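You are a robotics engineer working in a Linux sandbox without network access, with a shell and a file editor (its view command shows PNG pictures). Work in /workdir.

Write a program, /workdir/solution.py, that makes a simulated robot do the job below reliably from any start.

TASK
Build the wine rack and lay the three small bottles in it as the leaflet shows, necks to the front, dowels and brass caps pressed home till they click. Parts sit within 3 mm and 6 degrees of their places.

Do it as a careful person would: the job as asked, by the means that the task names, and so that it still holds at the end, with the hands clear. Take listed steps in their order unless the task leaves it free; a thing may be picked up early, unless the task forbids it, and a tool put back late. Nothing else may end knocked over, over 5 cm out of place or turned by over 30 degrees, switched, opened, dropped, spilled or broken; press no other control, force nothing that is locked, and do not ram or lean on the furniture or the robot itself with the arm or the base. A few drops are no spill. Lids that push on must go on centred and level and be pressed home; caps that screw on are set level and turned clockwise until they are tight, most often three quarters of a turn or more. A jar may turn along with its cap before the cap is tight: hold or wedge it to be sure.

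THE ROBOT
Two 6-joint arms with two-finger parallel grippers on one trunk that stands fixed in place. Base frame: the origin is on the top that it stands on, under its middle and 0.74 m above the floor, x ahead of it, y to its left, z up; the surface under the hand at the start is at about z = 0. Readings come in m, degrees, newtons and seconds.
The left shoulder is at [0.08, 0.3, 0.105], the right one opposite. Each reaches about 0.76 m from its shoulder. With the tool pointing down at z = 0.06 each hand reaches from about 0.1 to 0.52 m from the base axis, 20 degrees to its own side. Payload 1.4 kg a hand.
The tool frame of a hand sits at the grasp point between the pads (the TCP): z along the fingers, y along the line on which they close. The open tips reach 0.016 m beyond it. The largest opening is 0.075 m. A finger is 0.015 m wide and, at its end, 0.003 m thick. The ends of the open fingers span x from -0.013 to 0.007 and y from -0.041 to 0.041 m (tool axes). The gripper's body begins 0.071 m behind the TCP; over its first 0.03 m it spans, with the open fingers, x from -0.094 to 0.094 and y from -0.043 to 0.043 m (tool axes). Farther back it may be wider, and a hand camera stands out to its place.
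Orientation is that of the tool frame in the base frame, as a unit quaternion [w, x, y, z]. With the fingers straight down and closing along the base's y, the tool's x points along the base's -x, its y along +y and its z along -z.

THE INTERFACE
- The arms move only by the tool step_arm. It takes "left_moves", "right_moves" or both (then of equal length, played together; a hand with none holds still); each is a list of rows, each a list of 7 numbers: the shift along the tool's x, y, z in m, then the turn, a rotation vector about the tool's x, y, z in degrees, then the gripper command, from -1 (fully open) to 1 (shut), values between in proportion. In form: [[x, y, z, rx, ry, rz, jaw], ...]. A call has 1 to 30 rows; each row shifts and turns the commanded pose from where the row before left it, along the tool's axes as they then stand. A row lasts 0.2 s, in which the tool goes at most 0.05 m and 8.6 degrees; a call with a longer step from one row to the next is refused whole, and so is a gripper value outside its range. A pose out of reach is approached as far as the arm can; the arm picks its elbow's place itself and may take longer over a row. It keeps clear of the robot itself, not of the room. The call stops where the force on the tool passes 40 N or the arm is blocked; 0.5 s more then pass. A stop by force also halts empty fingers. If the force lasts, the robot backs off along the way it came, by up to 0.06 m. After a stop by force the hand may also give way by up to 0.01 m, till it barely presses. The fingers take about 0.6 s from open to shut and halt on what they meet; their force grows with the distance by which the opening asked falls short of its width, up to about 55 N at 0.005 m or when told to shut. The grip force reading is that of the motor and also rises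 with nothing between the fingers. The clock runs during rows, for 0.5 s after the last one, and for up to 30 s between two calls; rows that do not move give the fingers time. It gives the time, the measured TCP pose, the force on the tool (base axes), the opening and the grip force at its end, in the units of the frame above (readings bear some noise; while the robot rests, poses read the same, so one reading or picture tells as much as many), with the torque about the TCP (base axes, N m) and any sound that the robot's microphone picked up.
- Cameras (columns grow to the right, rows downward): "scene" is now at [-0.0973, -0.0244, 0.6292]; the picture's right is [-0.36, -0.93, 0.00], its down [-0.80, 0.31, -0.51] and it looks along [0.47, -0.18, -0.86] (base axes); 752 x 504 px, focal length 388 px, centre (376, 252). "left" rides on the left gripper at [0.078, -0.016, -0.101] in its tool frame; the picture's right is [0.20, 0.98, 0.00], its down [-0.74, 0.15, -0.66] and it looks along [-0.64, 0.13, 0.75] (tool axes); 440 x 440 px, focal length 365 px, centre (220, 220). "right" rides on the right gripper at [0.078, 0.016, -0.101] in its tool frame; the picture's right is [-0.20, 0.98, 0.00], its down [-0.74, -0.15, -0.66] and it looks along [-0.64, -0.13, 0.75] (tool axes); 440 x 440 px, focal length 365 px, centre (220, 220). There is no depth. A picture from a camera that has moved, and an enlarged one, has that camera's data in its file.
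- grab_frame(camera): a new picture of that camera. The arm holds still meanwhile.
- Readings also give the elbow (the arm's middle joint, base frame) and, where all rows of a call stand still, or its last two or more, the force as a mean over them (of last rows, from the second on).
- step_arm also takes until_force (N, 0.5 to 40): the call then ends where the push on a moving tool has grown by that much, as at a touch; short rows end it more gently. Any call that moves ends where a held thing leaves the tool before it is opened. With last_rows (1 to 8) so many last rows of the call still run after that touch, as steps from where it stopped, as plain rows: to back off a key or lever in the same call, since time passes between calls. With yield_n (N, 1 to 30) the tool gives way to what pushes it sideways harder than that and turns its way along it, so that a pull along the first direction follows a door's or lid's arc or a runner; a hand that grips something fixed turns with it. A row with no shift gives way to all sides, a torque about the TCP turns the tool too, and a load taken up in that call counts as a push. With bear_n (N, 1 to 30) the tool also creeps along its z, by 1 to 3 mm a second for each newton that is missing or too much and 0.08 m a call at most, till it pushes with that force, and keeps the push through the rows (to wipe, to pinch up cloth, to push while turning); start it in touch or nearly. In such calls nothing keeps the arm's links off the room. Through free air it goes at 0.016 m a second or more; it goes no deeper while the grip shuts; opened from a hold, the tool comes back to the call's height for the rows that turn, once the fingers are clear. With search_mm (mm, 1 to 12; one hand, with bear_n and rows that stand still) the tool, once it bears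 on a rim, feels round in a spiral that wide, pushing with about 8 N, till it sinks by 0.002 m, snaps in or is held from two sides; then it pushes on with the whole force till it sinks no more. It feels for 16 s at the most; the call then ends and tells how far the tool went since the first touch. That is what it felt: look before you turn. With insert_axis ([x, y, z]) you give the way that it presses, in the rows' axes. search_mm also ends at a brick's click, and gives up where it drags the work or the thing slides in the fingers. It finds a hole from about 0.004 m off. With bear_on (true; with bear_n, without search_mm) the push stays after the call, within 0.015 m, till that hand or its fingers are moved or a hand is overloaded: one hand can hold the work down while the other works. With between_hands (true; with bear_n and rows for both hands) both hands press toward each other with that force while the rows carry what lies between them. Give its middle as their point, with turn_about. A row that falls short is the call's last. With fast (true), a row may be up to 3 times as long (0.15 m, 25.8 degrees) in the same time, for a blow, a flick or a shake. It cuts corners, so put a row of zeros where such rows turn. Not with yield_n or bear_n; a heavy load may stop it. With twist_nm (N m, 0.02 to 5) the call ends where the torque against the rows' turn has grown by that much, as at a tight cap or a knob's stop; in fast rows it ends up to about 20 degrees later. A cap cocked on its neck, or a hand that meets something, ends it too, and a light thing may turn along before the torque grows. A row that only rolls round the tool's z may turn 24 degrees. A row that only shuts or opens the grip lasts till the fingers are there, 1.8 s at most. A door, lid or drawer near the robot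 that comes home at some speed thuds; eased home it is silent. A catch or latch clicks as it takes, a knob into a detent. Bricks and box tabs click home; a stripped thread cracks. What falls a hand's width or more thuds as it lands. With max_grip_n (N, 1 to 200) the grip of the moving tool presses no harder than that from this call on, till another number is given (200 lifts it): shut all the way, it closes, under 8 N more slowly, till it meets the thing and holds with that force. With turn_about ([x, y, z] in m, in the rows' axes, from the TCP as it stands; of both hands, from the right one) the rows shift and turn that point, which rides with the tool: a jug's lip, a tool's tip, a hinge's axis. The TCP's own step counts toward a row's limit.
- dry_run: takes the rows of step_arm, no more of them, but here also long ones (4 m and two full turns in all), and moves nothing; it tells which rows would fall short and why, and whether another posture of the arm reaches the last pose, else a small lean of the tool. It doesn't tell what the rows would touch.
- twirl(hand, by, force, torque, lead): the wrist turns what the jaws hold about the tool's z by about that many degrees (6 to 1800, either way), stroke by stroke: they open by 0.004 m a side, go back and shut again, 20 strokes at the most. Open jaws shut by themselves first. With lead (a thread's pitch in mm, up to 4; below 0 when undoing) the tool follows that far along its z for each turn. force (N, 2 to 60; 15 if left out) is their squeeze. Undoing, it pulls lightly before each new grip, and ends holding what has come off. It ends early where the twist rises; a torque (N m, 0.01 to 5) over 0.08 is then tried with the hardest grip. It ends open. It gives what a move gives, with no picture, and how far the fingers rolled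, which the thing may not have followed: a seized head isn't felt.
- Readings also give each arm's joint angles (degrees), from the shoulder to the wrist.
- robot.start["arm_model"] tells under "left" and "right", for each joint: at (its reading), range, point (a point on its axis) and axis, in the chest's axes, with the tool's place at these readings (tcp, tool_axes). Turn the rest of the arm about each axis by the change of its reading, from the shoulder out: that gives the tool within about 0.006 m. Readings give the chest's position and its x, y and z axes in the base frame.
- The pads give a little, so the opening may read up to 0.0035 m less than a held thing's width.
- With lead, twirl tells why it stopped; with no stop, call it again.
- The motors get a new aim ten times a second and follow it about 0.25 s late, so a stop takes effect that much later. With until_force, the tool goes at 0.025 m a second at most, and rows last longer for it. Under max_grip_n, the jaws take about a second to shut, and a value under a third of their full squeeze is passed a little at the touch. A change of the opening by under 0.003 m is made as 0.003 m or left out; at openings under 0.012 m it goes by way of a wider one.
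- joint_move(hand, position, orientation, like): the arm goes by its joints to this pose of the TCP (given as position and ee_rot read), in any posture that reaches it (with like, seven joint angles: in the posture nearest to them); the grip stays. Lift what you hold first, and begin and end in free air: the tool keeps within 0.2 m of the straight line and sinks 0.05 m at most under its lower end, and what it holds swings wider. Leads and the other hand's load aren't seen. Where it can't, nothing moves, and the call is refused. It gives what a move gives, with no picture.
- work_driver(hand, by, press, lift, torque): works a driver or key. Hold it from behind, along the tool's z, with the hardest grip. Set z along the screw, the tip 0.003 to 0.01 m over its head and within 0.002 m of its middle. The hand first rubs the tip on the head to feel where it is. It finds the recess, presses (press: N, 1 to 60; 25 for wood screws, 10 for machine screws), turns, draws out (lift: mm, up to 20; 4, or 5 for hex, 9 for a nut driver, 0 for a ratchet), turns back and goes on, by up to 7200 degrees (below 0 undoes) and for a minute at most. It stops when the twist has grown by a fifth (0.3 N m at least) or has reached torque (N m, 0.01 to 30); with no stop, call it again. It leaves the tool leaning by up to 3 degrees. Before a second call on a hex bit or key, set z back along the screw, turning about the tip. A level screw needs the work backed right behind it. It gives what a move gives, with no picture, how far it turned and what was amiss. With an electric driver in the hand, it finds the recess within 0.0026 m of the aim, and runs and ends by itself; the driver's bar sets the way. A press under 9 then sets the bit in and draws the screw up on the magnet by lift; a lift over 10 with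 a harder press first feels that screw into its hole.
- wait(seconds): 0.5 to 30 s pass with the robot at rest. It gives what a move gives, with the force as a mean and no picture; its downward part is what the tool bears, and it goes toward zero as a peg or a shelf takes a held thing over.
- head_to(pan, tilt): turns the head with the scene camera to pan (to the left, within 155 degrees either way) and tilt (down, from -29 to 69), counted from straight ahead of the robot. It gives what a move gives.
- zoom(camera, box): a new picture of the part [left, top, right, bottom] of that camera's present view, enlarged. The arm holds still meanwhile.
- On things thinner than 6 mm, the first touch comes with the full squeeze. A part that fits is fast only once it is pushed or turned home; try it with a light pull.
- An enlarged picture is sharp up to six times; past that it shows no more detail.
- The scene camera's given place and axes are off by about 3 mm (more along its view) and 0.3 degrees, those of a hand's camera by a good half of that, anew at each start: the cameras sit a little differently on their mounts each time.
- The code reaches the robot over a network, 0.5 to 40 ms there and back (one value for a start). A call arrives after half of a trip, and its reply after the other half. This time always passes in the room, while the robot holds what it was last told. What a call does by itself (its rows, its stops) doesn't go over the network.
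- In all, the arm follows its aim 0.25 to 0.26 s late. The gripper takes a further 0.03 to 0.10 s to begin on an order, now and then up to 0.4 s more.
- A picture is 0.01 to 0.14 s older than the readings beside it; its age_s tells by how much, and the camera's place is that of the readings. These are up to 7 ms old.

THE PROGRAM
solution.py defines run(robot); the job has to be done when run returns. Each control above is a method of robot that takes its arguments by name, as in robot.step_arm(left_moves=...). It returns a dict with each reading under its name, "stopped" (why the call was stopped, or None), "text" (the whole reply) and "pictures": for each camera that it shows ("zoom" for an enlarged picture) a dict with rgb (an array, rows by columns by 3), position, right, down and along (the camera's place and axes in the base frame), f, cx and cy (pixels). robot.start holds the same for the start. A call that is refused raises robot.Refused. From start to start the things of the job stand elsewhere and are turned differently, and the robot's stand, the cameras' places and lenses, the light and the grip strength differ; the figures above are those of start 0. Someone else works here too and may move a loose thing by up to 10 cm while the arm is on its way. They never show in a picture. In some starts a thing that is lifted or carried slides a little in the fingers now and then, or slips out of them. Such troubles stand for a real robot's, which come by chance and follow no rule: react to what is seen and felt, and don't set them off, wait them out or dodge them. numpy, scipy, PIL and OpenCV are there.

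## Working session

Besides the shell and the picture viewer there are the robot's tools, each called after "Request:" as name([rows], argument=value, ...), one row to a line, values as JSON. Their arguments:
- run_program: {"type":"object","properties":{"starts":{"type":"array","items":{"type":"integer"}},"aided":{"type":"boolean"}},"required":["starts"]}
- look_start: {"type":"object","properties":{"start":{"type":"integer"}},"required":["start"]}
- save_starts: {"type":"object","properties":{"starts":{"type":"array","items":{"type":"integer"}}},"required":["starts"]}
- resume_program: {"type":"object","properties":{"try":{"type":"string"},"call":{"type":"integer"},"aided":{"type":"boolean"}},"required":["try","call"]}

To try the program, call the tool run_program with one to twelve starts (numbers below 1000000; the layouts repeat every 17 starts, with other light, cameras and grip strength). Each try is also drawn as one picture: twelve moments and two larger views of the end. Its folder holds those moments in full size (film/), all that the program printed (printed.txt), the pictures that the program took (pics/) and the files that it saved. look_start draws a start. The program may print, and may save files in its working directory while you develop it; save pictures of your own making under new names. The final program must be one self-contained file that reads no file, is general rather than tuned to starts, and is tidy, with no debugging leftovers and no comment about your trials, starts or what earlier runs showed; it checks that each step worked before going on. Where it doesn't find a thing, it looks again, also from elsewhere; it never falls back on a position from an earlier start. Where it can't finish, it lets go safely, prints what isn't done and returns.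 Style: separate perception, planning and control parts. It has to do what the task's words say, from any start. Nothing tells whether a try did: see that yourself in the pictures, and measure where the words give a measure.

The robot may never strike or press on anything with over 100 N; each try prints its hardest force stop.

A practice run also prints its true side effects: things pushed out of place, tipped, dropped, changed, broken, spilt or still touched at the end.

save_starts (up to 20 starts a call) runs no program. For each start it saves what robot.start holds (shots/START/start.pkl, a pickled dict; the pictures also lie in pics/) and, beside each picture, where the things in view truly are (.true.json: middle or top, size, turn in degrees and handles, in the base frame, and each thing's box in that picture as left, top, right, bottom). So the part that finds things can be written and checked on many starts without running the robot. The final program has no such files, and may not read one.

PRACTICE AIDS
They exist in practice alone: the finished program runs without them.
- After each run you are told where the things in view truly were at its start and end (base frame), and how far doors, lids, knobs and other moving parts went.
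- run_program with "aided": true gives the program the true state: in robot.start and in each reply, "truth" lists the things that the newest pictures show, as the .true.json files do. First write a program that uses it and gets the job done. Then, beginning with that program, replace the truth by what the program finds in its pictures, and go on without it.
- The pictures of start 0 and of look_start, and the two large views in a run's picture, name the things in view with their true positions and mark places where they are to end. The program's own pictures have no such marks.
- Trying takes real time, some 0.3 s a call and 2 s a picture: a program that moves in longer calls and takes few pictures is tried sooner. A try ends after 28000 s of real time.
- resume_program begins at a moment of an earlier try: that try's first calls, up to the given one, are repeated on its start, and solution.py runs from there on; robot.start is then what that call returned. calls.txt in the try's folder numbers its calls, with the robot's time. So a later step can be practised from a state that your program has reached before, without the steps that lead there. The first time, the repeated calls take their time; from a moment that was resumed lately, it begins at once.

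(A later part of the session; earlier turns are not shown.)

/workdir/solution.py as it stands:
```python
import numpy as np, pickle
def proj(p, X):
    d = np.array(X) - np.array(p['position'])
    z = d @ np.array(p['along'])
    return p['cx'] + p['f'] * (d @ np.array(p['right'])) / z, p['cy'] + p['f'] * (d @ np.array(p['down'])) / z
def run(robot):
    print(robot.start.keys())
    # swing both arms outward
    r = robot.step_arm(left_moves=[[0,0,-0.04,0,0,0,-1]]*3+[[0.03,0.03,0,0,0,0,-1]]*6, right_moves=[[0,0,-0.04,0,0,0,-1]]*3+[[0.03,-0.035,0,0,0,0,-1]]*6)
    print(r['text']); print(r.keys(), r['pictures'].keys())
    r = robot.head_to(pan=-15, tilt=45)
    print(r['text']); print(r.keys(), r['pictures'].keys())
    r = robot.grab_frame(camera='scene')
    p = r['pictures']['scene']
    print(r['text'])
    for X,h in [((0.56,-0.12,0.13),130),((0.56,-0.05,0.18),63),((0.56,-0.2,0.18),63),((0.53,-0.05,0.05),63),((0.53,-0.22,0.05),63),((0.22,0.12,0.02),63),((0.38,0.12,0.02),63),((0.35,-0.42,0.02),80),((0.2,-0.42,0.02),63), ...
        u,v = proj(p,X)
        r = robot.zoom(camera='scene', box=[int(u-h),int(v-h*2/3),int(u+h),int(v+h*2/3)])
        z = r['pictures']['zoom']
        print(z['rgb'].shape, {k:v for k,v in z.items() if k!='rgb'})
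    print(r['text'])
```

View /workdir/pics/m.png

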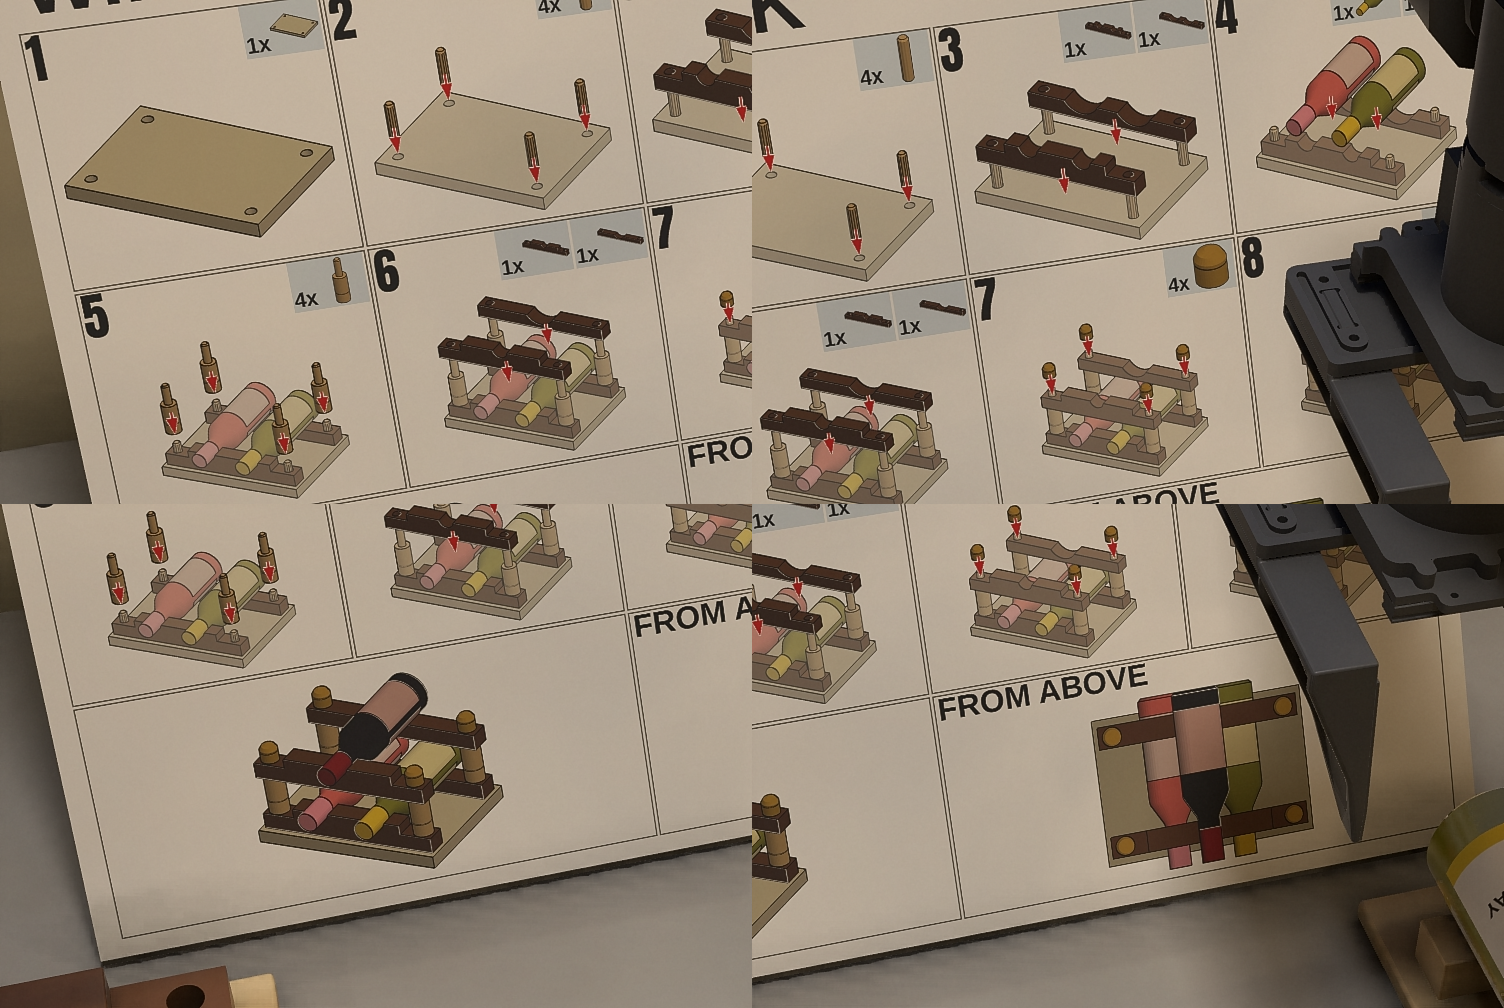

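View /workdir/pics/m2.png

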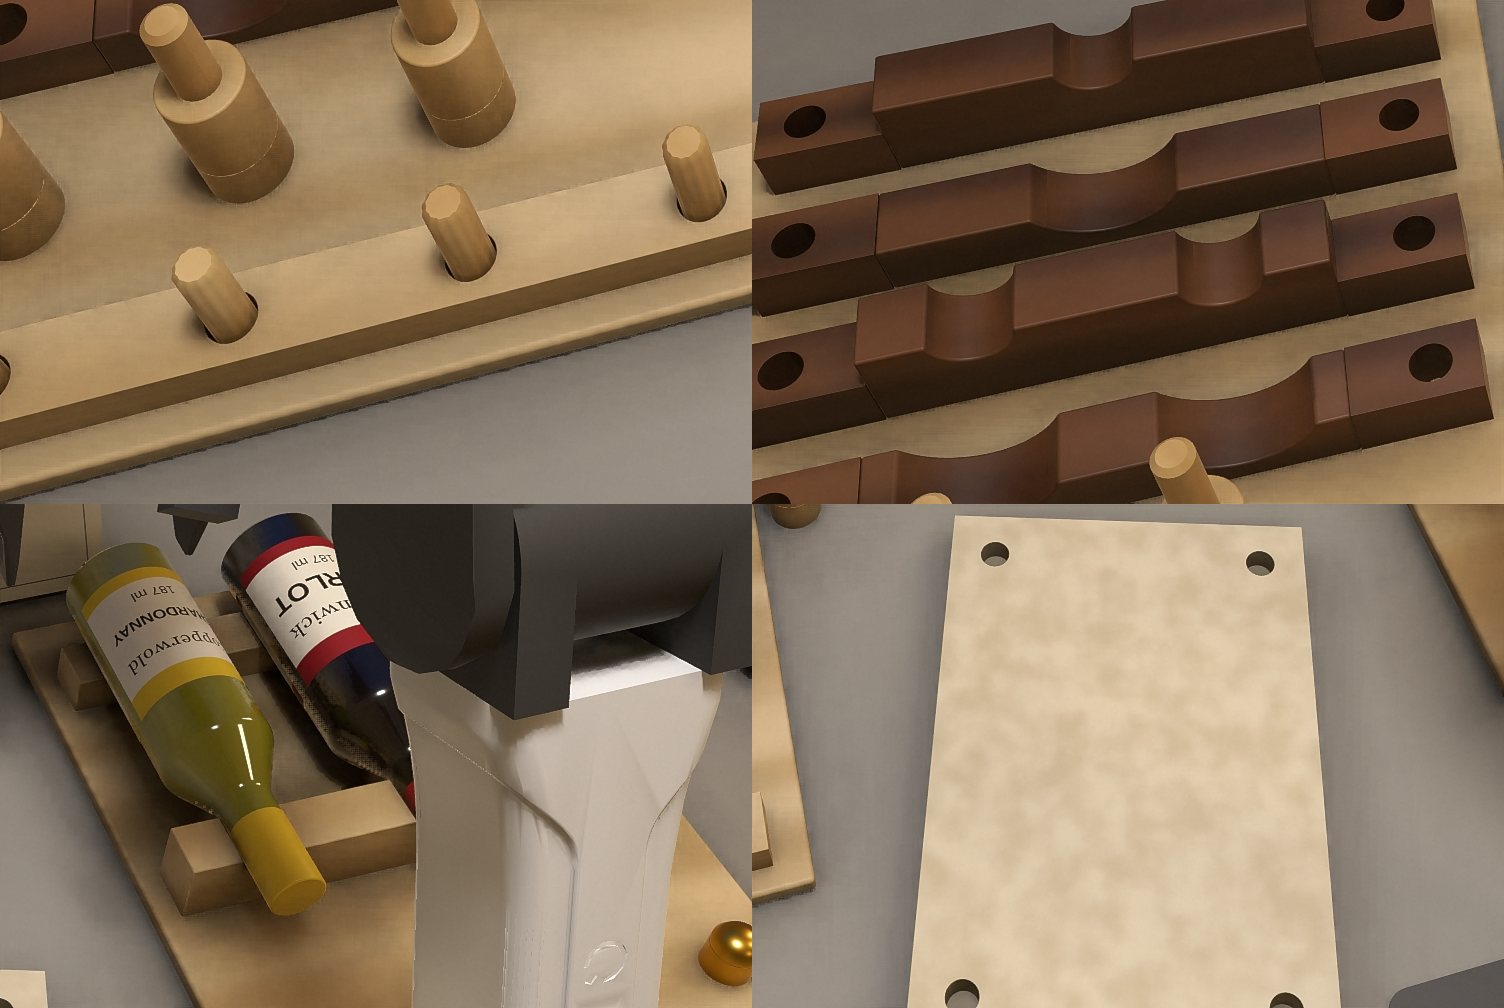

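View /workdir/runs/003_start0/film.png

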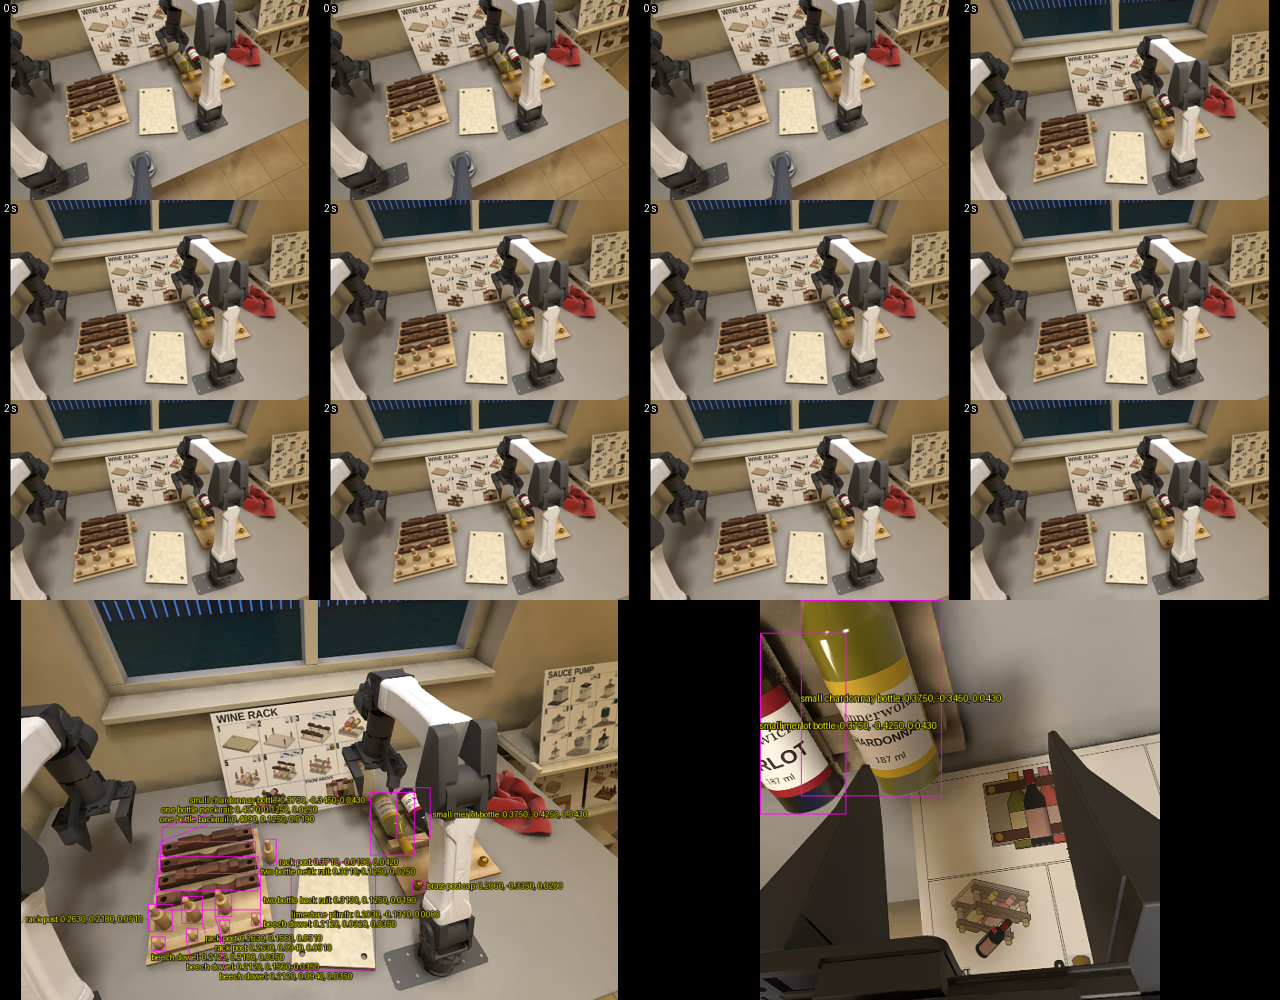

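```bash
cd /workdir; ls runs/003_start0/film; python3 -c "
from PIL import Image
import glob
for f in sorted(glob.glob('runs/003_start0/film/*'))[:20]: print(f, Image.open(f).size if f.endswith(('png','jpg')) else '')"
```

```text
00_0s.png
01_0s.png
02_0s.png
03_2s.png
04_2s.png
05_2s.png
06_2s.png
07_2s.png
08_2s.png
09_2s.png
10_2s.png
11_2s.png
runs/003_start0/film/00_0s.png (640, 400)
runs/003_start0/film/01_0s.png (640, 400)
runs/003_start0/film/02_0s.png (640, 400)
runs/003_start0/film/03_2s.png (640, 400)
runs/003_start0/film/04_2s.png (640, 400)
runs/003_start0/film/05_2s.png (640, 400)
runs/003_start0/film/06_2s.png (640, 400)
runs/003_start0/film/07_2s.png (640, 400)
runs/003_start0/film/08_2s.png (640, 400)
runs/003_start0/film/09_2s.png (640, 400)
runs/003_start0/film/10_2s.png (640, 400)
runs/003_start0/film/11_2s.png (640, 400)
```

```bash
cd /workdir; mkdir -p dev; cat > dev/kin0.py <<'EOF'
import pickle, numpy as np
from scipy.spatial.transform import Rotation as Rot
np.set_printoptions(precision=4,suppress=True,linewidth=150)
for s in [0,1,4,5,12]:
    d=pickle.load(open(f'shots/{s}/start.pkl','rb'))
    for h in ['left','right']:
        m=d['arm_model'][h]
        P=np.array(m['point']);A=np.array(m['axis']);at=np.array(m['at'])
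        tcp=np.array(m['tcp']);R=np.array(m['tool_axes']).T
        ref=np.array([0,0,0,90,90,90,0.])
        for j in [0,1,3,4,5,6]:
            r=Rot.from_rotvec(A[j]/np.linalg.norm(A[j])*np.radians(ref[j]-at[j])).as_matrix()
            P[j+1:]=(P[j+1:]-P[j])@r.T+P[j];A[j+1:]=A[j+1:]@r.T;tcp=r@(tcp-P[j])+P[j];R=r@R
        if s<2: print(s,h,P[[0,1,3,4,5,6]].ravel(),A[[0,1,3,4,5,6]].ravel().round(3),tcp,R.ravel().round(3))
        c=d['pictures'][h]
        q=d[h+'_ee_rot'];Rt=Rot.from_quat([*q[1:],q[0]]).as_matrix()
        print(s,h,d['chest position'],d[h+'_position'],'cam',Rt.T@(c['position']-d[h+'_position']),Rt.T@c['right'],Rt.T@c['along'],c['f'],d[h+'_finger_gap'])
EOF
python3 dev/kin0.py; python3 -c "
import pickle
for s in range(17):
    d=pickle.load(open(f'shots/{s}/start.pkl','rb'));print(s,d['head pan, tilt'],d['pictures']['scene']['position'],d['pictures']['left']['f'],d['pictures']['right']['f'],d['left_position'],d['right_position'])"
```

```text
0 left [ 0.06    0.3    -0.0409  0.08    0.2999  0.      0.08    0.2999  0.2641  0.3249  0.3     0.324   0.3645  0.3     0.2501  0.325   0.3     0.2147] [ 0.  0. -1.  0.  1.  0.  0.  1. -0.  0.  1.  0.  1. -0.  0. -0.  0.  1.] [0.281  0.3    0.0838] [-1. -0.  0. -0.  1. -0. -0.  0. -1.]
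0 left [0.0, -0.0001, 0.105] [0.3976, 0.2931, 0.1131] cam [ 0.0777 -0.0162 -0.1003] [ 0.2026  0.9792 -0.0009] [-0.6419  0.1335  0.7551] 364.8 0.0751
0 right [ 0.06   -0.3    -0.0409  0.08   -0.3     0.      0.08   -0.3     0.264   0.325  -0.2999  0.324   0.3645 -0.3     0.25    0.325  -0.3     0.2148] [ 0.  0.  1. -0.  1.  0. -0.  1. -0. -0.  1. -0. -1. -0. -0. -0.  0. -1.] [ 0.281  -0.3     0.0837] [-1.  0. -0.  0.  1.  0. -0.  0. -1.]
0 right [0.0, -0.0001, 0.105] [0.3978, -0.2937, 0.1216] cam [ 0.0779  0.0165 -0.1012] [-0.2004  0.9797 -0.0013] [-0.6431 -0.1306  0.7545] 364.8 0.0751
1 left [ 0.06    0.3    -0.0409  0.08    0.3    -0.      0.08    0.3     0.264   0.325   0.3     0.324   0.3645  0.3     0.2501  0.325   0.3     0.2147] [ 0.  0. -1. -0.  1.  0. -0.  1. -0. -0.  1.  0.  1.  0. -0.  0.  0.  1.] [0.281  0.3001 0.0838] [-1. -0. -0.  0.  1. -0.  0.  0. -1.]
1 left [-0.0, 0.0, 0.1048] [0.3971, 0.2938, 0.1131] cam [ 0.0774 -0.0161 -0.1003] [ 0.2048  0.9788 -0.0012] [-0.6424  0.1354  0.7543] 364.8 0.075
1 right [ 0.06   -0.3    -0.0409  0.08   -0.3    -0.      0.0799 -0.3     0.264   0.325  -0.3     0.324   0.3645 -0.3     0.2501  0.325  -0.3     0.2147] [ 0.  0.  1.  0.  1.  0.  0.  1. -0.  0.  1. -0. -1.  0.  0. -0. -0. -1.] [ 0.2809 -0.3     0.0837] [-1.  0. -0.  0.  1. -0.  0. -0. -1.]
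1 right [-0.0, 0.0, 0.1048] [0.3984, -0.2941, 0.1214] cam [ 0.077   0.016  -0.1006] [-0.2022  0.9794 -0.0016] [-0.6426 -0.1315  0.7548] 364.8 0.075
4 left [-0.0001, -0.0001, 0.1049] [0.3979, 0.2931, 0.1131] cam [ 0.0777 -0.0164 -0.1004] [ 0.2028  0.9792 -0.0008] [-0.6429  0.1338  0.7541] 364.8 0.075
4 right [-0.0001, -0.0001, 0.1049] [0.398, -0.2927, 0.121] cam [ 0.078   0.0163 -0.1011] [-0.2029  0.9792 -0.0007] [-0.6417 -0.1325  0.7554] 364.8 0.075
5 left [0.0001, -0.0001, 0.1049] [0.3976, 0.2933, 0.1172] cam [ 0.0775 -0.0157 -0.1007] [ 0.2028  0.9792 -0.0003] [-0.6424  0.1333  0.7546] 364.8 0.0751
5 right [0.0001, -0.0001, 0.1049] [0.3983, -0.2938, 0.1217] cam [ 0.0774  0.0169 -0.101 ] [-0.2036  0.9791  0.0004] [-0.6433 -0.1341  0.7538] 364.8 0.0751
12 left [0.0, 0.0001, 0.1049] [0.3983, 0.2929, 0.1131] cam [ 0.0779 -0.0163 -0.1002] [ 0.2012  0.9795 -0.0012] [-0.6422  0.1328  0.755 ] 364.8 0.075
12 right [0.0, 0.0001, 0.1049] [0.3987, -0.2939, 0.1216] cam [ 0.0786  0.0161 -0.1011] [-0.2033  0.9792 -0.0008] [-0.6425 -0.1328  0.7547] 364.8 0.075
0 [-21.3, 59.5] [-0.0973 -0.0244  0.6292] 364.8 364.8 [0.3976, 0.2931, 0.1131] [0.3978, -0.2937, 0.1216]
1 [-9.4, 57.5] [-0.0915 -0.0114  0.6315] 364.8 364.8 [0.3971, 0.2938, 0.1131] [0.3984, -0.2941, 0.1214]
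2 [-17.3, 53.7] [-0.0899 -0.0218  0.6363] 364.8 364.8 [0.3984, 0.293, 0.124] [0.397, -0.2934, 0.1272]
3 [-11.0, 50.7] [-0.0851 -0.0146  0.6402] 364.8 364.8 [0.3985, 0.2926, 0.1173] [0.3977, -0.2938, 0.124]
4 [-18.7, 60.0] [-0.0969 -0.0213  0.6286] 364.8 364.8 [0.3979, 0.2931, 0.1131] [0.398, -0.2927, 0.121]
5 [-3.3, 53.9] [-0.0869 -0.0042  0.636 ] 364.8 364.8 [0.3976, 0.2933, 0.1172] [0.3983, -0.2938, 0.1217]
6 [-10.8, 57.4] [-0.0916 -0.013   0.6317] 364.8 364.8 [0.3977, 0.2926, 0.105] [0.3988, -0.2937, 0.1282]
7 [-15.0, 57.6] [-0.093  -0.018   0.6314] 364.8 364.8 [0.3983, 0.2931, 0.1143] [0.397, -0.2935, 0.1224]
8 [-25.1, 52.1] [-0.092  -0.0318  0.6383] 364.8 364.8 [0.3977, 0.294, 0.1127] [0.3983, -0.2933, 0.1213]
9 [-13.5, 58.5] [-0.0935 -0.0159  0.6303] 364.8 364.8 [0.3976, 0.2936, 0.1216] [0.3957, -0.2936, 0.1255]
10 [-8.6, 53.2] [-0.087  -0.0111  0.6369] 364.8 364.8 [0.3972, 0.2928, 0.1126] [0.398, -0.2941, 0.1214]
11 [-21.3, 53.8] [-0.0917 -0.0266  0.6362] 364.8 364.8 [0.3976, 0.2929, 0.1132] [0.3973, -0.2939, 0.1212]
12 [-17.3, 62.9] [-0.0996 -0.0188  0.6253] 364.8 364.8 [0.3983, 0.2929, 0.1131] [0.3987, -0.2939, 0.1216]
13 [-14.8, 56.2] [-0.0915 -0.0181  0.6332] 364.8 364.8 [0.3986, 0.2931, 0.1146] [0.3991, -0.2943, 0.1213]
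14 [-13.1, 57.7] [-0.0927 -0.0157  0.6313] 364.8 364.8 [0.398, 0.2943, 0.113] [0.3975, -0.2931, 0.1215]
15 [-17.3, 48.7] [-0.0853 -0.0233  0.6429] 364.8 364.8 [0.3968, 0.2937, 0.113] [0.3984, -0.294, 0.1211]
16 [-15.2, 57.8] [-0.0933 -0.0182  0.6312] 364.8 364.8 [0.3976, 0.2939, 0.116] [0.3979, -0.2934, 0.1219]
```

```bash
cd /workdir; cat > dev/kin.py <<'EOF'
import numpy as np
from scipy.spatial.transform import Rotation

SIDE = {"left": 1.0, "right": -1.0}
JOINT_LOW = np.radians([-148, -88, 2, -88, 2, -118])
JOINT_HIGH = np.radians([173, 118, 175, 88, 178, 118])


def rot(axis, angle):
    return Rotation.from_rotvec(np.asarray(axis, float) * angle).as_matrix()


def pose(R=np.eye(3), p=(0, 0, 0)):
    T = np.eye(4)
    T[:3, :3], T[:3, 3] = R, p
    return T


def inv(T):
    return pose(T[:3, :3].T, -T[:3, :3].T @ T[:3, 3])


REF = np.radians([0, 0, 90, 90, 90, 0])


def chain(hand):
    s = SIDE[hand]
    pts = np.array([[.06, .3 * s, .064], [.08, .3 * s, .105], [.08, .3 * s, .369], [.325, .3 * s, .429], [.325, .3 * s, .355], [.325, .3 * s, .3197]])
    axs = np.array([[0, 0, -s], [0, 1, 0], [0, 1, 0], [0, 1, 0], [s, 0, 0], [0, 0, s]], float)
    return pts, axs, pose(np.diag([-1., 1, -1]), [.281, .3 * s, .1887])


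def fk(hand, q, full=False):
    pts, axs, tool = chain(hand)
    T = np.eye(4)
    P, A = [], []
    for p, a, d in zip(pts, axs, np.asarray(q) - REF):
        P.append(T[:3, :3] @ p + T[:3, 3]); A.append(T[:3, :3] @ a)
        R = rot(a, d)
        T = T @ pose(R, p - R @ p)
    T = T @ tool
    return (T, np.array(P), np.array(A)) if full else T


def ik(hand, T):
    s = SIDE[hand]
    x, z = T[:3, 0], T[:3, 2]
    w = T[:3, 3] - .1663 * z - .044 * x - [.06, .3 * s, .105]
    az = np.arctan2(w[1], w[0])
    R = rot([0, 0, 1], -az) @ T[:3, :3]
    zl = R[:, 2]
    roll = np.arcsin(np.clip(zl[1], -1, 1))
    pitch = np.arctan2(-zl[0], -zl[2])
    M = (rot([0, 1, 0], pitch) @ rot([1, 0, 0], roll)).T @ R @ np.diag([-1., 1, -1])
    twist = np.arctan2(M[1, 0], M[0, 0])
    r = np.hypot(w[0], w[1]) - .02 + .074 * np.sin(pitch)
    h = w[2] + .074 * np.cos(pitch)
    a, b = .264, np.hypot(.245, .06)
    c = (r * r + h * h - a * a - b * b) / (2 * a * b)
    if abs(c) > 1:
        return None
    bend = np.arccos(c)
    q2 = np.arctan2(r, h) - np.arctan2(b * np.sin(bend), a + b * np.cos(bend))
    q3 = bend + np.arctan2(.06, .245)
    return np.array([-s * az, q2, q3, pitch + np.pi - q2 - q3, np.pi / 2 + s * roll, s * twist])


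def margin(q):
    if q is None: return -9
    return min((q - JOINT_LOW).min(), (JOINT_HIGH - q).min())


def tool_rot(heading, tilt):
    """Fingers lean outward along the heading by tilt (radians); the jaws close level."""
    return rot([0, 0, 1], heading) @ rot([0, 1, 0], -tilt) @ np.diag([-1., 1, -1])
EOF
cat > dev/ws.py <<'EOF'
from kin import *
np.set_printoptions(precision=4,suppress=True,linewidth=150)
rng=np.random.default_rng(0)
for h in SIDE:
    e=0
    for i in range(200):
        q=np.radians(rng.uniform([-60,0,30,-60,30,-100],[60,80,150,80,150,100]))
        T=fk(h,q);q2=ik(h,T);e=max(e,np.abs(fk(h,q2)-T).max())
    print(e)
print(fk('left',np.radians([0.67, 25.17, 76.63, 78.84, 89.22, 1.05])))
for tilt in [0,10,20,30,40,50,60]:
    out=[]
    for z in [0.02,0.05,0.08,0.11,0.14,0.17,0.2,0.25]:
        ok=[r for r in np.arange(0.06,0.8,0.005) if margin(ik('right',pose(tool_rot(0,np.radians(tilt)),[.06+r,-.3,z])))>np.radians(3) and ik('right',pose(tool_rot(0,np.radians(tilt)),[.06+r,-.3,z]))[2]>np.radians(30)]
        out.append(f'{min(ok):.2f}-{max(ok):.2f}' if ok else '   --    ')
    print(tilt,out)
EOF
cd dev; python3 ws.py
cat > logger.py <<'EOF'

import pickle, time as _time


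class Logged:
    def __init__(self, robot):
        self._r, self.start, self.Refused, self.n = robot, robot.start, robot.Refused, 0
        self._f = open("log.pkl", "wb")
        self._put("start", {}, robot.start)

    def _put(self, name, kw, r):
        r = dict(r)
        r["pictures"] = {c: {k: v for k, v in p.items() if k != "rgb"} for c, p in r.get("pictures", {}).items()}
        pickle.dump((self.n, name, kw, r), self._f); self._f.flush()

    def __getattr__(self, name):
        def call(**kw):
            self.n += 1
            r = getattr(self._r, name)(**kw)
            self._put(name, kw, r)
            return r
        return call
EOF
cat > e1.py <<'EOF'

def Tof(r, h):
    q = r[h + '_ee_rot']
    return pose(Rotation.from_quat([*q[1:], q[0]]).as_matrix(), r[h + '_position'])
def qof(r, h):
    return np.delete(r[h + '_joint angles'], 2)
def jm(robot, h, T):
    q = Rotation.from_matrix(T[:3, :3]).as_quat()
    j = np.insert(np.degrees(ik(h, T)), 2, 0)
    return robot.joint_move(hand=h, position=T[:3, 3].tolist(), orientation=[q[3], *q[:3]], like=j.tolist())
def run(robot):
    np.set_printoptions(precision=4, suppress=True, linewidth=150)
    robot = Logged(robot)
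    h = 'right'
    def show(tag, r): print(tag, r['t'], np.array(r[h + '_position']), qof(r, h), r[h + '_force'], r['stopped'], list(r['pictures']))
    T = pose(tool_rot(0.5, np.radians(25)), [0.33, -0.15, 0.12])
    print(np.degrees(ik(h, T)))
    r = jm(robot, h, T); show('jm', r); print(r['text'])
    show('wait', robot.wait(seconds=1))
    for i in range(3): show('zero', robot.step_arm(right_moves=[[0, 0, 0, 0, 0, 0, -1]]))
    for ax in range(3):
        for d in [.001] * 8 + [-.001] * 10:
            v = np.zeros(3); v[ax] = d
            show(f'{ax} {d}', robot.step_arm(right_moves=[[*(T[:3, :3].T @ v), 0, 0, 0, -1]]))
    r = jm(robot, h, T); show('jm', r)
    r = robot.step_arm(right_moves=[[0, 0, 0, 0, 0, 0, -1]]); print(r['text'])
EOF
cat kin.py logger.py e1.py > ../solution.py
```

```text
9.992007221626409e-16
9.43689570931383e-16
[[-0.9999 -0.0068 -0.0113  0.3976]
 [-0.0066  0.9999 -0.0135  0.293 ]
 [ 0.0114 -0.0134 -0.9998  0.1128]
 [ 0.      0.      0.      1.    ]]
0 ['0.06-0.46', '0.06-0.44', '0.06-0.42', '0.07-0.39', '0.11-0.34', '   --    ', '   --    ', '   --    ']
10 ['0.06-0.50', '0.06-0.49', '0.06-0.48', '0.06-0.46', '0.09-0.43', '0.13-0.39', '0.21-0.31', '   --    ']
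20 ['0.06-0.55', '0.06-0.54', '0.06-0.52', '0.06-0.51', '0.07-0.49', '0.10-0.47', '0.13-0.44', '   --    ']
30 ['0.06-0.59', '0.06-0.58', '0.06-0.57', '0.06-0.56', '0.06-0.54', '0.08-0.52', '0.10-0.50', '0.15-0.45']
40 ['0.11-0.64', '0.10-0.63', '0.08-0.62', '0.08-0.60', '0.08-0.59', '0.08-0.57', '0.08-0.55', '0.11-0.51']
50 ['0.16-0.68', '0.14-0.67', '0.13-0.66', '0.10-0.65', '0.10-0.64', '0.10-0.62', '0.10-0.60', '0.10-0.56']
60 ['0.28-0.71', '0.19-0.71', '0.17-0.70', '0.16-0.69', '0.13-0.68', '0.13-0.67', '0.13-0.65', '0.13-0.62']
```

Request:
run_program(starts=[0])

```text
start 0: the program ran to its end; ended at 45 s after 61 calls; force stops 0; side effects: none; picture: runs/004_start0/film.png
truly, at the start (base frame, m): limestone plinth middle [0.203, -0.131, 0.008], turned -17.0 degrees; rack post middle [0.263, 0.218, 0.051], turned -90.0 degrees; rack post middle [0.263, 0.156, 0.051], turned -90.0 degrees; rack post middle [0.263, 0.094, 0.051], turned -90.0 degrees; rack post middle [0.371, -0.019, 0.042], turned 98.0 degrees; two bottle back rail middle [0.313, 0.125, 0.019], turned -90.0 degrees; two bottle neck rail middle [0.361, 0.125, 0.025], turned -90.0 degrees; one bottle back rail middle [0.409, 0.125, 0.019], turned -90.0 degrees; one bottle neck rail middle [0.457, 0.125, 0.025], turned -90.0 degrees; small merlot bottle middle [0.375, -0.425, 0.043], turned -90.0 degrees; small chardonnay bottle middle [0.375, -0.345, 0.043], turned -90.0 degrees; beech dowel middle [0.212, 0.218, 0.035], turned -90.0 degrees; brass post cap middle [0.206, -0.335, 0.02], turned -15.0 degrees; beech dowel middle [0.212, 0.156, 0.035], turned -90.0 degrees; beech dowel middle [0.212, 0.094, 0.035], turned -90.0 degrees; beech dowel middle [0.212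, 0.032, 0.035], turned -90.0 degrees
truly, at the end (base frame, m): limestone plinth middle [0.203, -0.131, 0.008], turned -17.0 degrees; rack post middle [0.263, 0.218, 0.051], turned -90.0 degrees; rack post middle [0.263, 0.156, 0.051], turned -90.0 degrees; rack post middle [0.263, 0.094, 0.051], turned -90.0 degrees; rack post middle [0.371, -0.019, 0.042], turned 98.0 degrees; two bottle back rail middle [0.313, 0.125, 0.019], turned -90.0 degrees; two bottle neck rail middle [0.361, 0.125, 0.025], turned -90.0 degrees; one bottle back rail middle [0.409, 0.125, 0.019], turned -90.0 degrees; one bottle neck rail middle [0.457, 0.125, 0.025], turned -90.0 degrees; small merlot bottle middle [0.375, -0.425, 0.043], turned -90.0 degrees; small rose bottle middle [0.375, -0.505, 0.043], turned -90.0 degrees; small chardonnay bottle middle [0.375, -0.345, 0.043], turned -90.0 degrees; beech dowel middle [0.212, 0.218, 0.035], turned -90.0 degrees; brass post cap middle [0.206, -0.335, 0.02], turned -15.0 degrees; beech dowel middle [0.212, 0.156, 0.035], turned -90.0 degrees; brass post cap middle [0.223, -0.394, 0.02], turned -90.0 degrees

2 0.001 33.5 [ 0.3278 -0.1493  0.1187] [ 29.4  -4.9 111.4  49.4  90.3   1.2] [2.7, 3.9, 0.1] None []
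2 0.001 34.2 [ 0.3278 -0.1493  0.1188] [ 29.4  -4.9 111.4  49.5  90.3   1.2] [2.5, 2.8, -1.7] None []
2 0.001 34.9 [ 0.3278 -0.1494  0.1189] [ 29.4  -4.9 111.4  49.5  90.3   1.2] [1.6, 4.2, -3.0] None []
2 0.001 35.6 [ 0.3276 -0.1495  0.1189] [ 29.4  -4.9 111.3  49.5  90.3   1.2] [1.3, 2.8, -2.9] None []
2 0.001 36.3 [ 0.3269 -0.1497  0.1191] [ 29.4  -4.9 111.3  49.7  90.3   1.2] [0.0, 1.5, -3.9] None []
2 -0.001 37.0 [ 0.3268 -0.1498  0.1191] [ 29.4  -4.9 111.3  49.8  90.3   1.2] [0.2, 2.7, -3.0] None []
2 -0.001 37.8 [ 0.3269 -0.1498  0.1191] [ 29.3  -4.9 111.3  49.8  90.3   1.2] [1.2, 2.6, -2.5] None []
2 -0.001 38.5 [ 0.3269 -0.1498  0.1192] [ 29.3  -4.9 111.3  49.7  90.3   1.2] [2.0, 3.2, -1.2] None []
2 -0.001 39.2 [ 0.3269 -0.1499  0.1192] [ 29.3  -4.9 111.3  49.7  90.3   1.2] [3.2, 3.0, 0.7] None []
2 -0.001 39.9 [ 0.3269 -0.1499  0.1192] [ 29.3  -4.9 111.3  49.7  90.3   1.2] [2.2, 4.1, -0.9] None []
2 -0.001 40.6 [ 0.327  -0.15    0.1192] [ 29.3  -4.9 111.3  49.7  90.3   1.2] [2.9, 4.0, 1.4] None []
2 -0.001 41.3 [ 0.327  -0.15    0.1191] [ 29.3  -4.9 111.3  49.7  90.3   1.2] [2.8, 4.0, 1.6] None []
2 -0.001 42.0 [ 0.3269 -0.15    0.1191] [ 29.3  -4.9 111.3  49.7  90.3   1.2] [3.7, 2.8, 2.0] None []
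2 -0.001 42.8 [ 0.327  -0.1501  0.119 ] [ 29.3  -4.9 111.4  49.7  90.3   1.2] [5.1, 3.1, 3.2] None []
2 -0.001 43.5 [ 0.3273 -0.1499  0.1191] [ 29.3  -4.9 111.4  49.6  90.3   1.2] [4.3, 3.6, 3.5] None []
jm 44.2 [ 0.3272 -0.1498  0.119 ] [ 29.3  -4.9 111.4  49.6  90.4   1.2] [1.6, 1.2, 1.4] None []
t: 44.9
left_position: [0.3976, 0.2928, 0.1131]
left_ee_rot: [-0.005, -0.004, 1.0, -0.007]
left_force: [0.9, -0.2, -0.2]
left_mean force: [0.03, 0.19, 0.34]
left_wrist_torque: [-0.01, 0.0, 0.01]
left_finger_gap: 0.0751
left_grip_force: 0.1
left_joint angles: [0.7, 25.2, 0.0, 76.6, 78.8, 89.2, 1.1]
left_elbow: [0.1919, 0.298, 0.3439]
right_position: [0.3272, -0.1498, 0.119]
right_ee_rot: [0.201, -0.237, 0.949, 0.052]
right_force: [1.8, 2.1, 0.9]
right_mean force: [1.7, 1.82, 1.55]
right_wrist_torque: [-0.01, 0.09, -0.05]
right_finger_gap: 0.0751
right_grip_force: 0.0
right_joint angles: [29.3, -4.9, 0.0, 111.4, 49.6, 90.4, 1.2]
right_elbow: [0.058, -0.3012, 0.3679]
right joints allow a turn about the tool's z of: [120.0, -120.0]
chest position: [0.0, -0.0001, 0.105]
chest axes: [[1.0, 0.0, 0.0], [0.0, 1.0, 0.0], [0.0, 0.0, 1.0]]
head pan, tilt: [-21.3, 59.5]
```

```bash
cd /workdir; cat runs/004*/printed.txt | cut -c1-200; ls runs/004*
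```

```text
[ 29.099   -5.3874 111.7505  48.6376  90.1907   0.4089]
jm 1.2 [ 0.3225 -0.1527  0.1214] [ 28.9  -5.1 110.7  51.7  89.4   0.2] [3.6, -0.2, 2.1] None []
t: 1.2
left_position: [0.3976, 0.2928, 0.113]
left_ee_rot: [-0.005, -0.003, 1.0, -0.007]
left_force: [-0.1, 0.3, -0.8]
left_wrist_torque: [0.0, -0.02, -0.02]
left_finger_gap: 0.0751
left_grip_force: 0.0
left_joint angles: [0.7, 25.2, 0.0, 76.6, 78.8, 89.2, 1.1]
left_elbow: [0.1919, 0.298, 0.3439]
right_position: [0.3225, -0.1527, 0.1214]
right_ee_rot: [0.189, -0.244, 0.95, 0.055]
right_force: [3.6, -0.2, 2.1]
right_wrist_torque: [0.0, 0.13, 0.08]
right_finger_gap: 0.0751
right_grip_force: 0.0
right_joint angles: [28.9, -5.1, 0.0, 110.7, 51.7, 89.4, 0.2]
right_elbow: [0.057, -0.3019, 0.3681]
chest position: [0.0, -0.0001, 0.105]
chest axes: [[1.0, 0.0, 0.0], [0.0, 1.0, 0.0], [0.0, 0.0, 1.0]]
head pan, tilt: [-21.3, 59.5]
wait 2.7 [ 0.3294 -0.1492  0.1226] [ 29.   -5.1 110.8  49.7  89.7   0.2] [3.7, 0.1, 3.5] None []
zero 3.4 [ 0.3293 -0.1492  0.1226] [ 29.   -5.1 110.8  49.7  89.7   0.2] [2.4, 0.9, 2.8] None []
zero 4.1 [ 0.3293 -0.1492  0.1225] [ 29.   -5.1 110.8  49.7  89.7   0.2] [2.1, 1.0, 2.7] None []
zero 4.8 [ 0.3292 -0.1492  0.1224] [ 29.   -5.1 110.8  49.7  89.7   0.2] [3.4, 0.5, 4.6] None []
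0 0.001 5.5 [ 0.3293 -0.1494  0.1224] [ 29.   -5.1 110.8  49.7  89.7   0.2] [0.6, 0.0, 1.1] None []
0 0.001 6.3 [ 0.3294 -0.1495  0.1224] [ 29.   -5.  110.8  49.7  89.7   0.2] [-0.7, 0.1, 1.4] None []
0 0.001 7.0 [ 0.3298 -0.15    0.1222] [ 28.9  -5.  110.8  49.7  89.7   0.2] [-1.1, -0.4, 1.3] None []
0 0.001 7.7 [ 0.3298 -0.15    0.1222] [ 28.9  -5.  110.8  49.7  89.7   0.2] [-2.3, -0.7, 1.0] None []
0 0.001 8.4 [ 0.33   -0.1502  0.1222] [ 28.8  -5.  110.8  49.7  89.7   0.2] [-2.8, -1.7, 0.9] None []
0 0.001 9.1 [ 0.3305 -0.1499  0.1211] [ 28.8  -4.7 110.7  49.6  89.7   0.2] [-2.6, 0.1, -0.4] None []
0 0.001 9.8 [ 0.3306 -0.1499  0.1212] [ 28.8  -4.7 110.7  49.6  89.7   0.2] [-3.3, -0.2, -0.8] None []
0 0.001 10.6 [ 0.331  -0.1498  0.1208] [ 28.8  -4.6 110.7  49.5  89.7   0.2] [-3.9, -0.5, -0.5] None []
0 -0.001 11.3 [ 0.331  -0.1498  0.1206] [ 28.8  -4.6 110.7  49.5  89.7   0.2] [-3.8, -0.7, -0.5] None []
0 -0.001 12.0 [ 0.3313 -0.1497  0.1206] [ 28.8  -4.6 110.7  49.5  89.7   0.2] [-2.0, 0.1, 1.1] None []
0 -0.001 12.7 [ 0.3312 -0.1497  0.1206] [ 28.8  -4.6 110.7  49.5  89.7   0.2] [0.0, 0.9, 0.4] None []
0 -0.001 13.4 [ 0.3311 -0.1495  0.1206] [ 28.8  -4.6 110.7  49.5  89.7   0.2] [0.1, 0.4, 1.3] None []
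0 -0.001 14.1 [ 0.3312 -0.1497  0.1206] [ 28.8  -4.6 110.8  49.5  89.7   0.2] [0.4, 0.6, 0.9] None []
0 -0.001 14.8 [ 0.331  -0.1495  0.1206] [ 28.8  -4.6 110.8  49.5  89.7   0.2] [0.9, 0.8, 1.1] None []
0 -0.001 15.6 [ 0.3309 -0.1493  0.1206] [ 28.9  -4.6 110.8  49.5  89.7   0.2] [3.4, 1.5, 2.7] None []
0 -0.001 16.3 [ 0.3304 -0.1492  0.1204] [ 29.   -4.6 110.8  49.5  89.7   0.2] [3.8, 1.4, 3.1] None []
0 -0.001 17.0 [ 0.3295 -0.1494  0.1195] [ 29.   -4.7 111.   49.5  89.7   0.2] [5.3, 3.3, 2.9] None []
0 -0.001 17.7 [ 0.329  -0.1496  0.1189] [ 29.   -4.7 111.2  49.4  89.7   0.2] [6.1, 2.2, 3.4] None []
1 0.001 18.4 [ 0.3286 -0.1499  0.1182] [ 29.1  -4.7 111.3  49.4  89.8   0.2] [5.3, 0.9, 2.8] None []
1 0.001 19.1 [ 0.3285 -0.1497  0.1182] [ 29.2  -4.7 111.3  49.5  89.9   0.4] [3.7, 1.1, 0.9] None []
1 0.001 19.9 [ 0.3282 -0.1492  0.1183] [ 29.3  -4.7 111.3  49.5  90.    0.5] [3.8, -0.8, 1.2] None []
1 0.001 20.6 [ 0.3279 -0.1487  0.1182] [ 29.4  -4.7 111.3  49.4  90.    0.6] [5.0, -0.9, 2.0] None []
1 0.001 21.3 [ 0.3268 -0.1463  0.118 ] [ 29.9  -4.7 111.3  49.4  90.2   1. ] [3.7, -0.1, 1.1] None []
1 0.001 22.0 [ 0.3268 -0.1464  0.118 ] [ 29.9  -4.7 111.3  49.4  90.2   1.1] [2.7, -0.7, 0.5] None []
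1 0.001 22.7 [ 0.3262 -0.1456  0.118 ] [ 30.1  -4.7 111.3  49.5  90.3   1.2] [2.4, -1.6, 0.0] None []
1 0.001 23.4 [ 0.3255 -0.1446  0.118 ] [ 30.4  -4.7 111.3  49.5  90.4   1.4] [0.5, -1.3, -0.3] None []
1 -0.001 24.1 [ 0.3256 -0.1447  0.118 ] [ 30.4  -4.7 111.3  49.4  90.4   1.5] [2.2, -0.6, 0.9] None []
1 -0.001 24.9 [ 0.3256 -0.1447  0.1181] [ 30.4  -4.7 111.3  49.4  90.4   1.5] [3.3, 1.0, 0.4] None []
1 -0.001 25.6 [ 0.3255 -0.1447  0.118 ] [ 30.4  -4.7 111.3  49.4  90.4   1.5] [3.6, 0.2, 1.0] None []
1 -0.001 26.3 [ 0.3258 -0.1449  0.1182] [ 30.2  -4.7 111.3  49.4  90.4   1.5] [2.6, 1.6, 2.5] None []
1 -0.001 27.0 [ 0.326  -0.1456  0.1184] [ 30.1  -4.7 111.3  49.4  90.4   1.4] [2.6, 1.7, 0.5] None []
1 -0.001 27.7 [ 0.3261 -0.1458  0.1183] [ 30.1  -4.7 111.3  49.4  90.4   1.4] [2.3, 2.7, 1.4] None []
1 -0.001 28.4 [ 0.3265 -0.1464  0.1181] [ 30.   -4.7 111.3  49.4  90.4   1.4] [2.8, 5.1, 2.3] None []
1 -0.001 29.2 [ 0.3268 -0.1471  0.1179] [ 29.8  -4.7 111.3  49.4  90.4   1.4] [2.9, 4.8, 2.3] None []
1 -0.001 29.9 [ 0.327  -0.1477  0.1181] [ 29.7  -4.7 111.3  49.4  90.4   1.4] [3.3, 4.0, 2.2] None []
1 -0.001 30.6 [ 0.3275 -0.1484  0.1181] [ 29.5  -4.7 111.4  49.4  90.3   1.3] [3.5, 3.7, 2.4] None []
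2 0.001 31.3 [ 0.3276 -0.1486  0.1181] [ 29.5  -4.7 111.4  49.4  90.3   1.3] [3.9, 3.5, 2.2] None []
2 0.001 32.0 [ 0.3276 -0.1488  0.1181] [ 29.4  -4.7 111.4  49.4  90.3   1.3] [3.0, 3.4, 2.1] None []
2 0.001 32.7 [ 0.328  -0.1491  0.1183] [ 29.4  -4.7 111.4  49.4  90.3   1.2] [2.7, 3.7, 0.2] None []
2 0.001 33.5 [ 0.3278 -0.1493  0.1187] [ 29.4  -4.9 111.4  49.4  90.3   1.2] [2.7, 3.9, 0.1] None []
2 0.001 34.2 [ 0.3278 -0.1493  0.1188] [ 29.4  -4.9 111.4  49.5  90.3   1.2] [2.5, 2.8, -1.7] None []
2 0.001 34.9 [ 0.3278 -0.1494  0.1189] [ 29.4  -4.9 111.4  49.5  90.3   1.2] [1.6, 4.2, -3.0] None []
2 0.001 35.6 [ 0.3276 -0.1495  0.1189] [ 29.4  -4.9 111.3  49.5  90.3   1.2] [1.3, 2.8, -2.9] None []
2 0.001 36.3 [ 0.3269 -0.1497  0.1191] [ 29.4  -4.9 111.3  49.7  90.3   1.2] [0.0, 1.5, -3.9] None []
2 -0.001 37.0 [ 0.3268 -0.1498  0.1191] [ 29.4  -4.9 111.3  49.8  90.3   1.2] [0.2, 2.7, -3.0] None []
2 -0.001 37.8 [ 0.3269 -0.1498  0.1191] [ 29.3  -4.9 111.3  49.8  90.3   1.2] [1.2, 2.6, -2.5] None []
2 -0.001 38.5 [ 0.3269 -0.1498  0.1192] [ 29.3  -4.9 111.3  49.7  90.3   1.2] [2.0, 3.2, -1.2] None []
2 -0.001 39.2 [ 0.3269 -0.1499  0.1192] [ 29.3  -4.9 111.3  49.7  90.3   1.2] [3.2, 3.0, 0.7] None []
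2 -0.001 39.9 [ 0.3269 -0.1499  0.1192] [ 29.3  -4.9 111.3  49.7  90.3   1.2] [2.2, 4.1, -0.9] None []
2 -0.001 40.6 [ 0.327  -0.15    0.1192] [ 29.3  -4.9 111.3  49.7  90.3   1.2] [2.9, 4.0, 1.4] None []
2 -0.001 41.3 [ 0.327  -0.15    0.1191] [ 29.3  -4.9 111.3  49.7  90.3   1.2] [2.8, 4.0, 1.6] None []
2 -0.001 42.0 [ 0.3269 -0.15    0.1191] [ 29.3  -4.9 111.3  49.7  90.3   1.2] [3.7, 2.8, 2.0] None []
2 -0.001 42.8 [ 0.327  -0.1501  0.119 ] [ 29.3  -4.9 111.4  49.7  90.3   1.2] [5.1, 3.1, 3.2] None []
2 -0.001 43.5 [ 0.3273 -0.1499  0.1191] [ 29.3  -4.9 111.4  49.6  90.3   1.2] [4.3, 3.6, 3.5] None []
jm 44.2 [ 0.3272 -0.1498  0.119 ] [ 29.3  -4.9 111.4  49.6  90.4   1.2] [1.6, 1.2, 1.4] None []
t: 44.9
left_position: [0.3976, 0.2928, 0.1131]
left_ee_rot: [-0.005, -0.004, 1.0, -0.007]
left_force: [0.9, -0.2, -0.2]
left_mean force: [0.03, 0.19, 0.34]
left_wrist_torque: [-0.01, 0.0, 0.01]
left_finger_gap: 0.0751
left_grip_force: 0.1
left_joint angles: [0.7, 25.2, 0.0, 76.6, 78.8, 89.2, 1.1]
left_elbow: [0.1919, 0.298, 0.3439]
right_position: [0.3272, -0.1498, 0.119]
right_ee_rot: [0.201, -0.237, 0.949, 0.052]
right_force: [1.8, 2.1, 0.9]
right_mean force: [1.7, 1.82, 1.55]
right_wrist_torque: [-0.01, 0.09, -0.05]
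right_finger_gap: 0.0751
right_grip_force: 0.0
right_joint angles: [29.3, -4.9, 0.0, 111.4, 49.6, 90.4, 1.2]
right_elbow: [0.058, -0.3012, 0.3679]
right joints allow a turn about the tool's z of: [120.0, -120.0]
chest position: [0.0, -0.0001, 0.105]
chest axes: [[1.0, 0.0, 0.0], [0.0, 1.0, 0.0], [0.0, 0.0, 1.0]]
head pan, tilt: [-21.3, 59.5]
calls.txt
film
film.png
log.pkl
pics
printed.txt
solution.py
```

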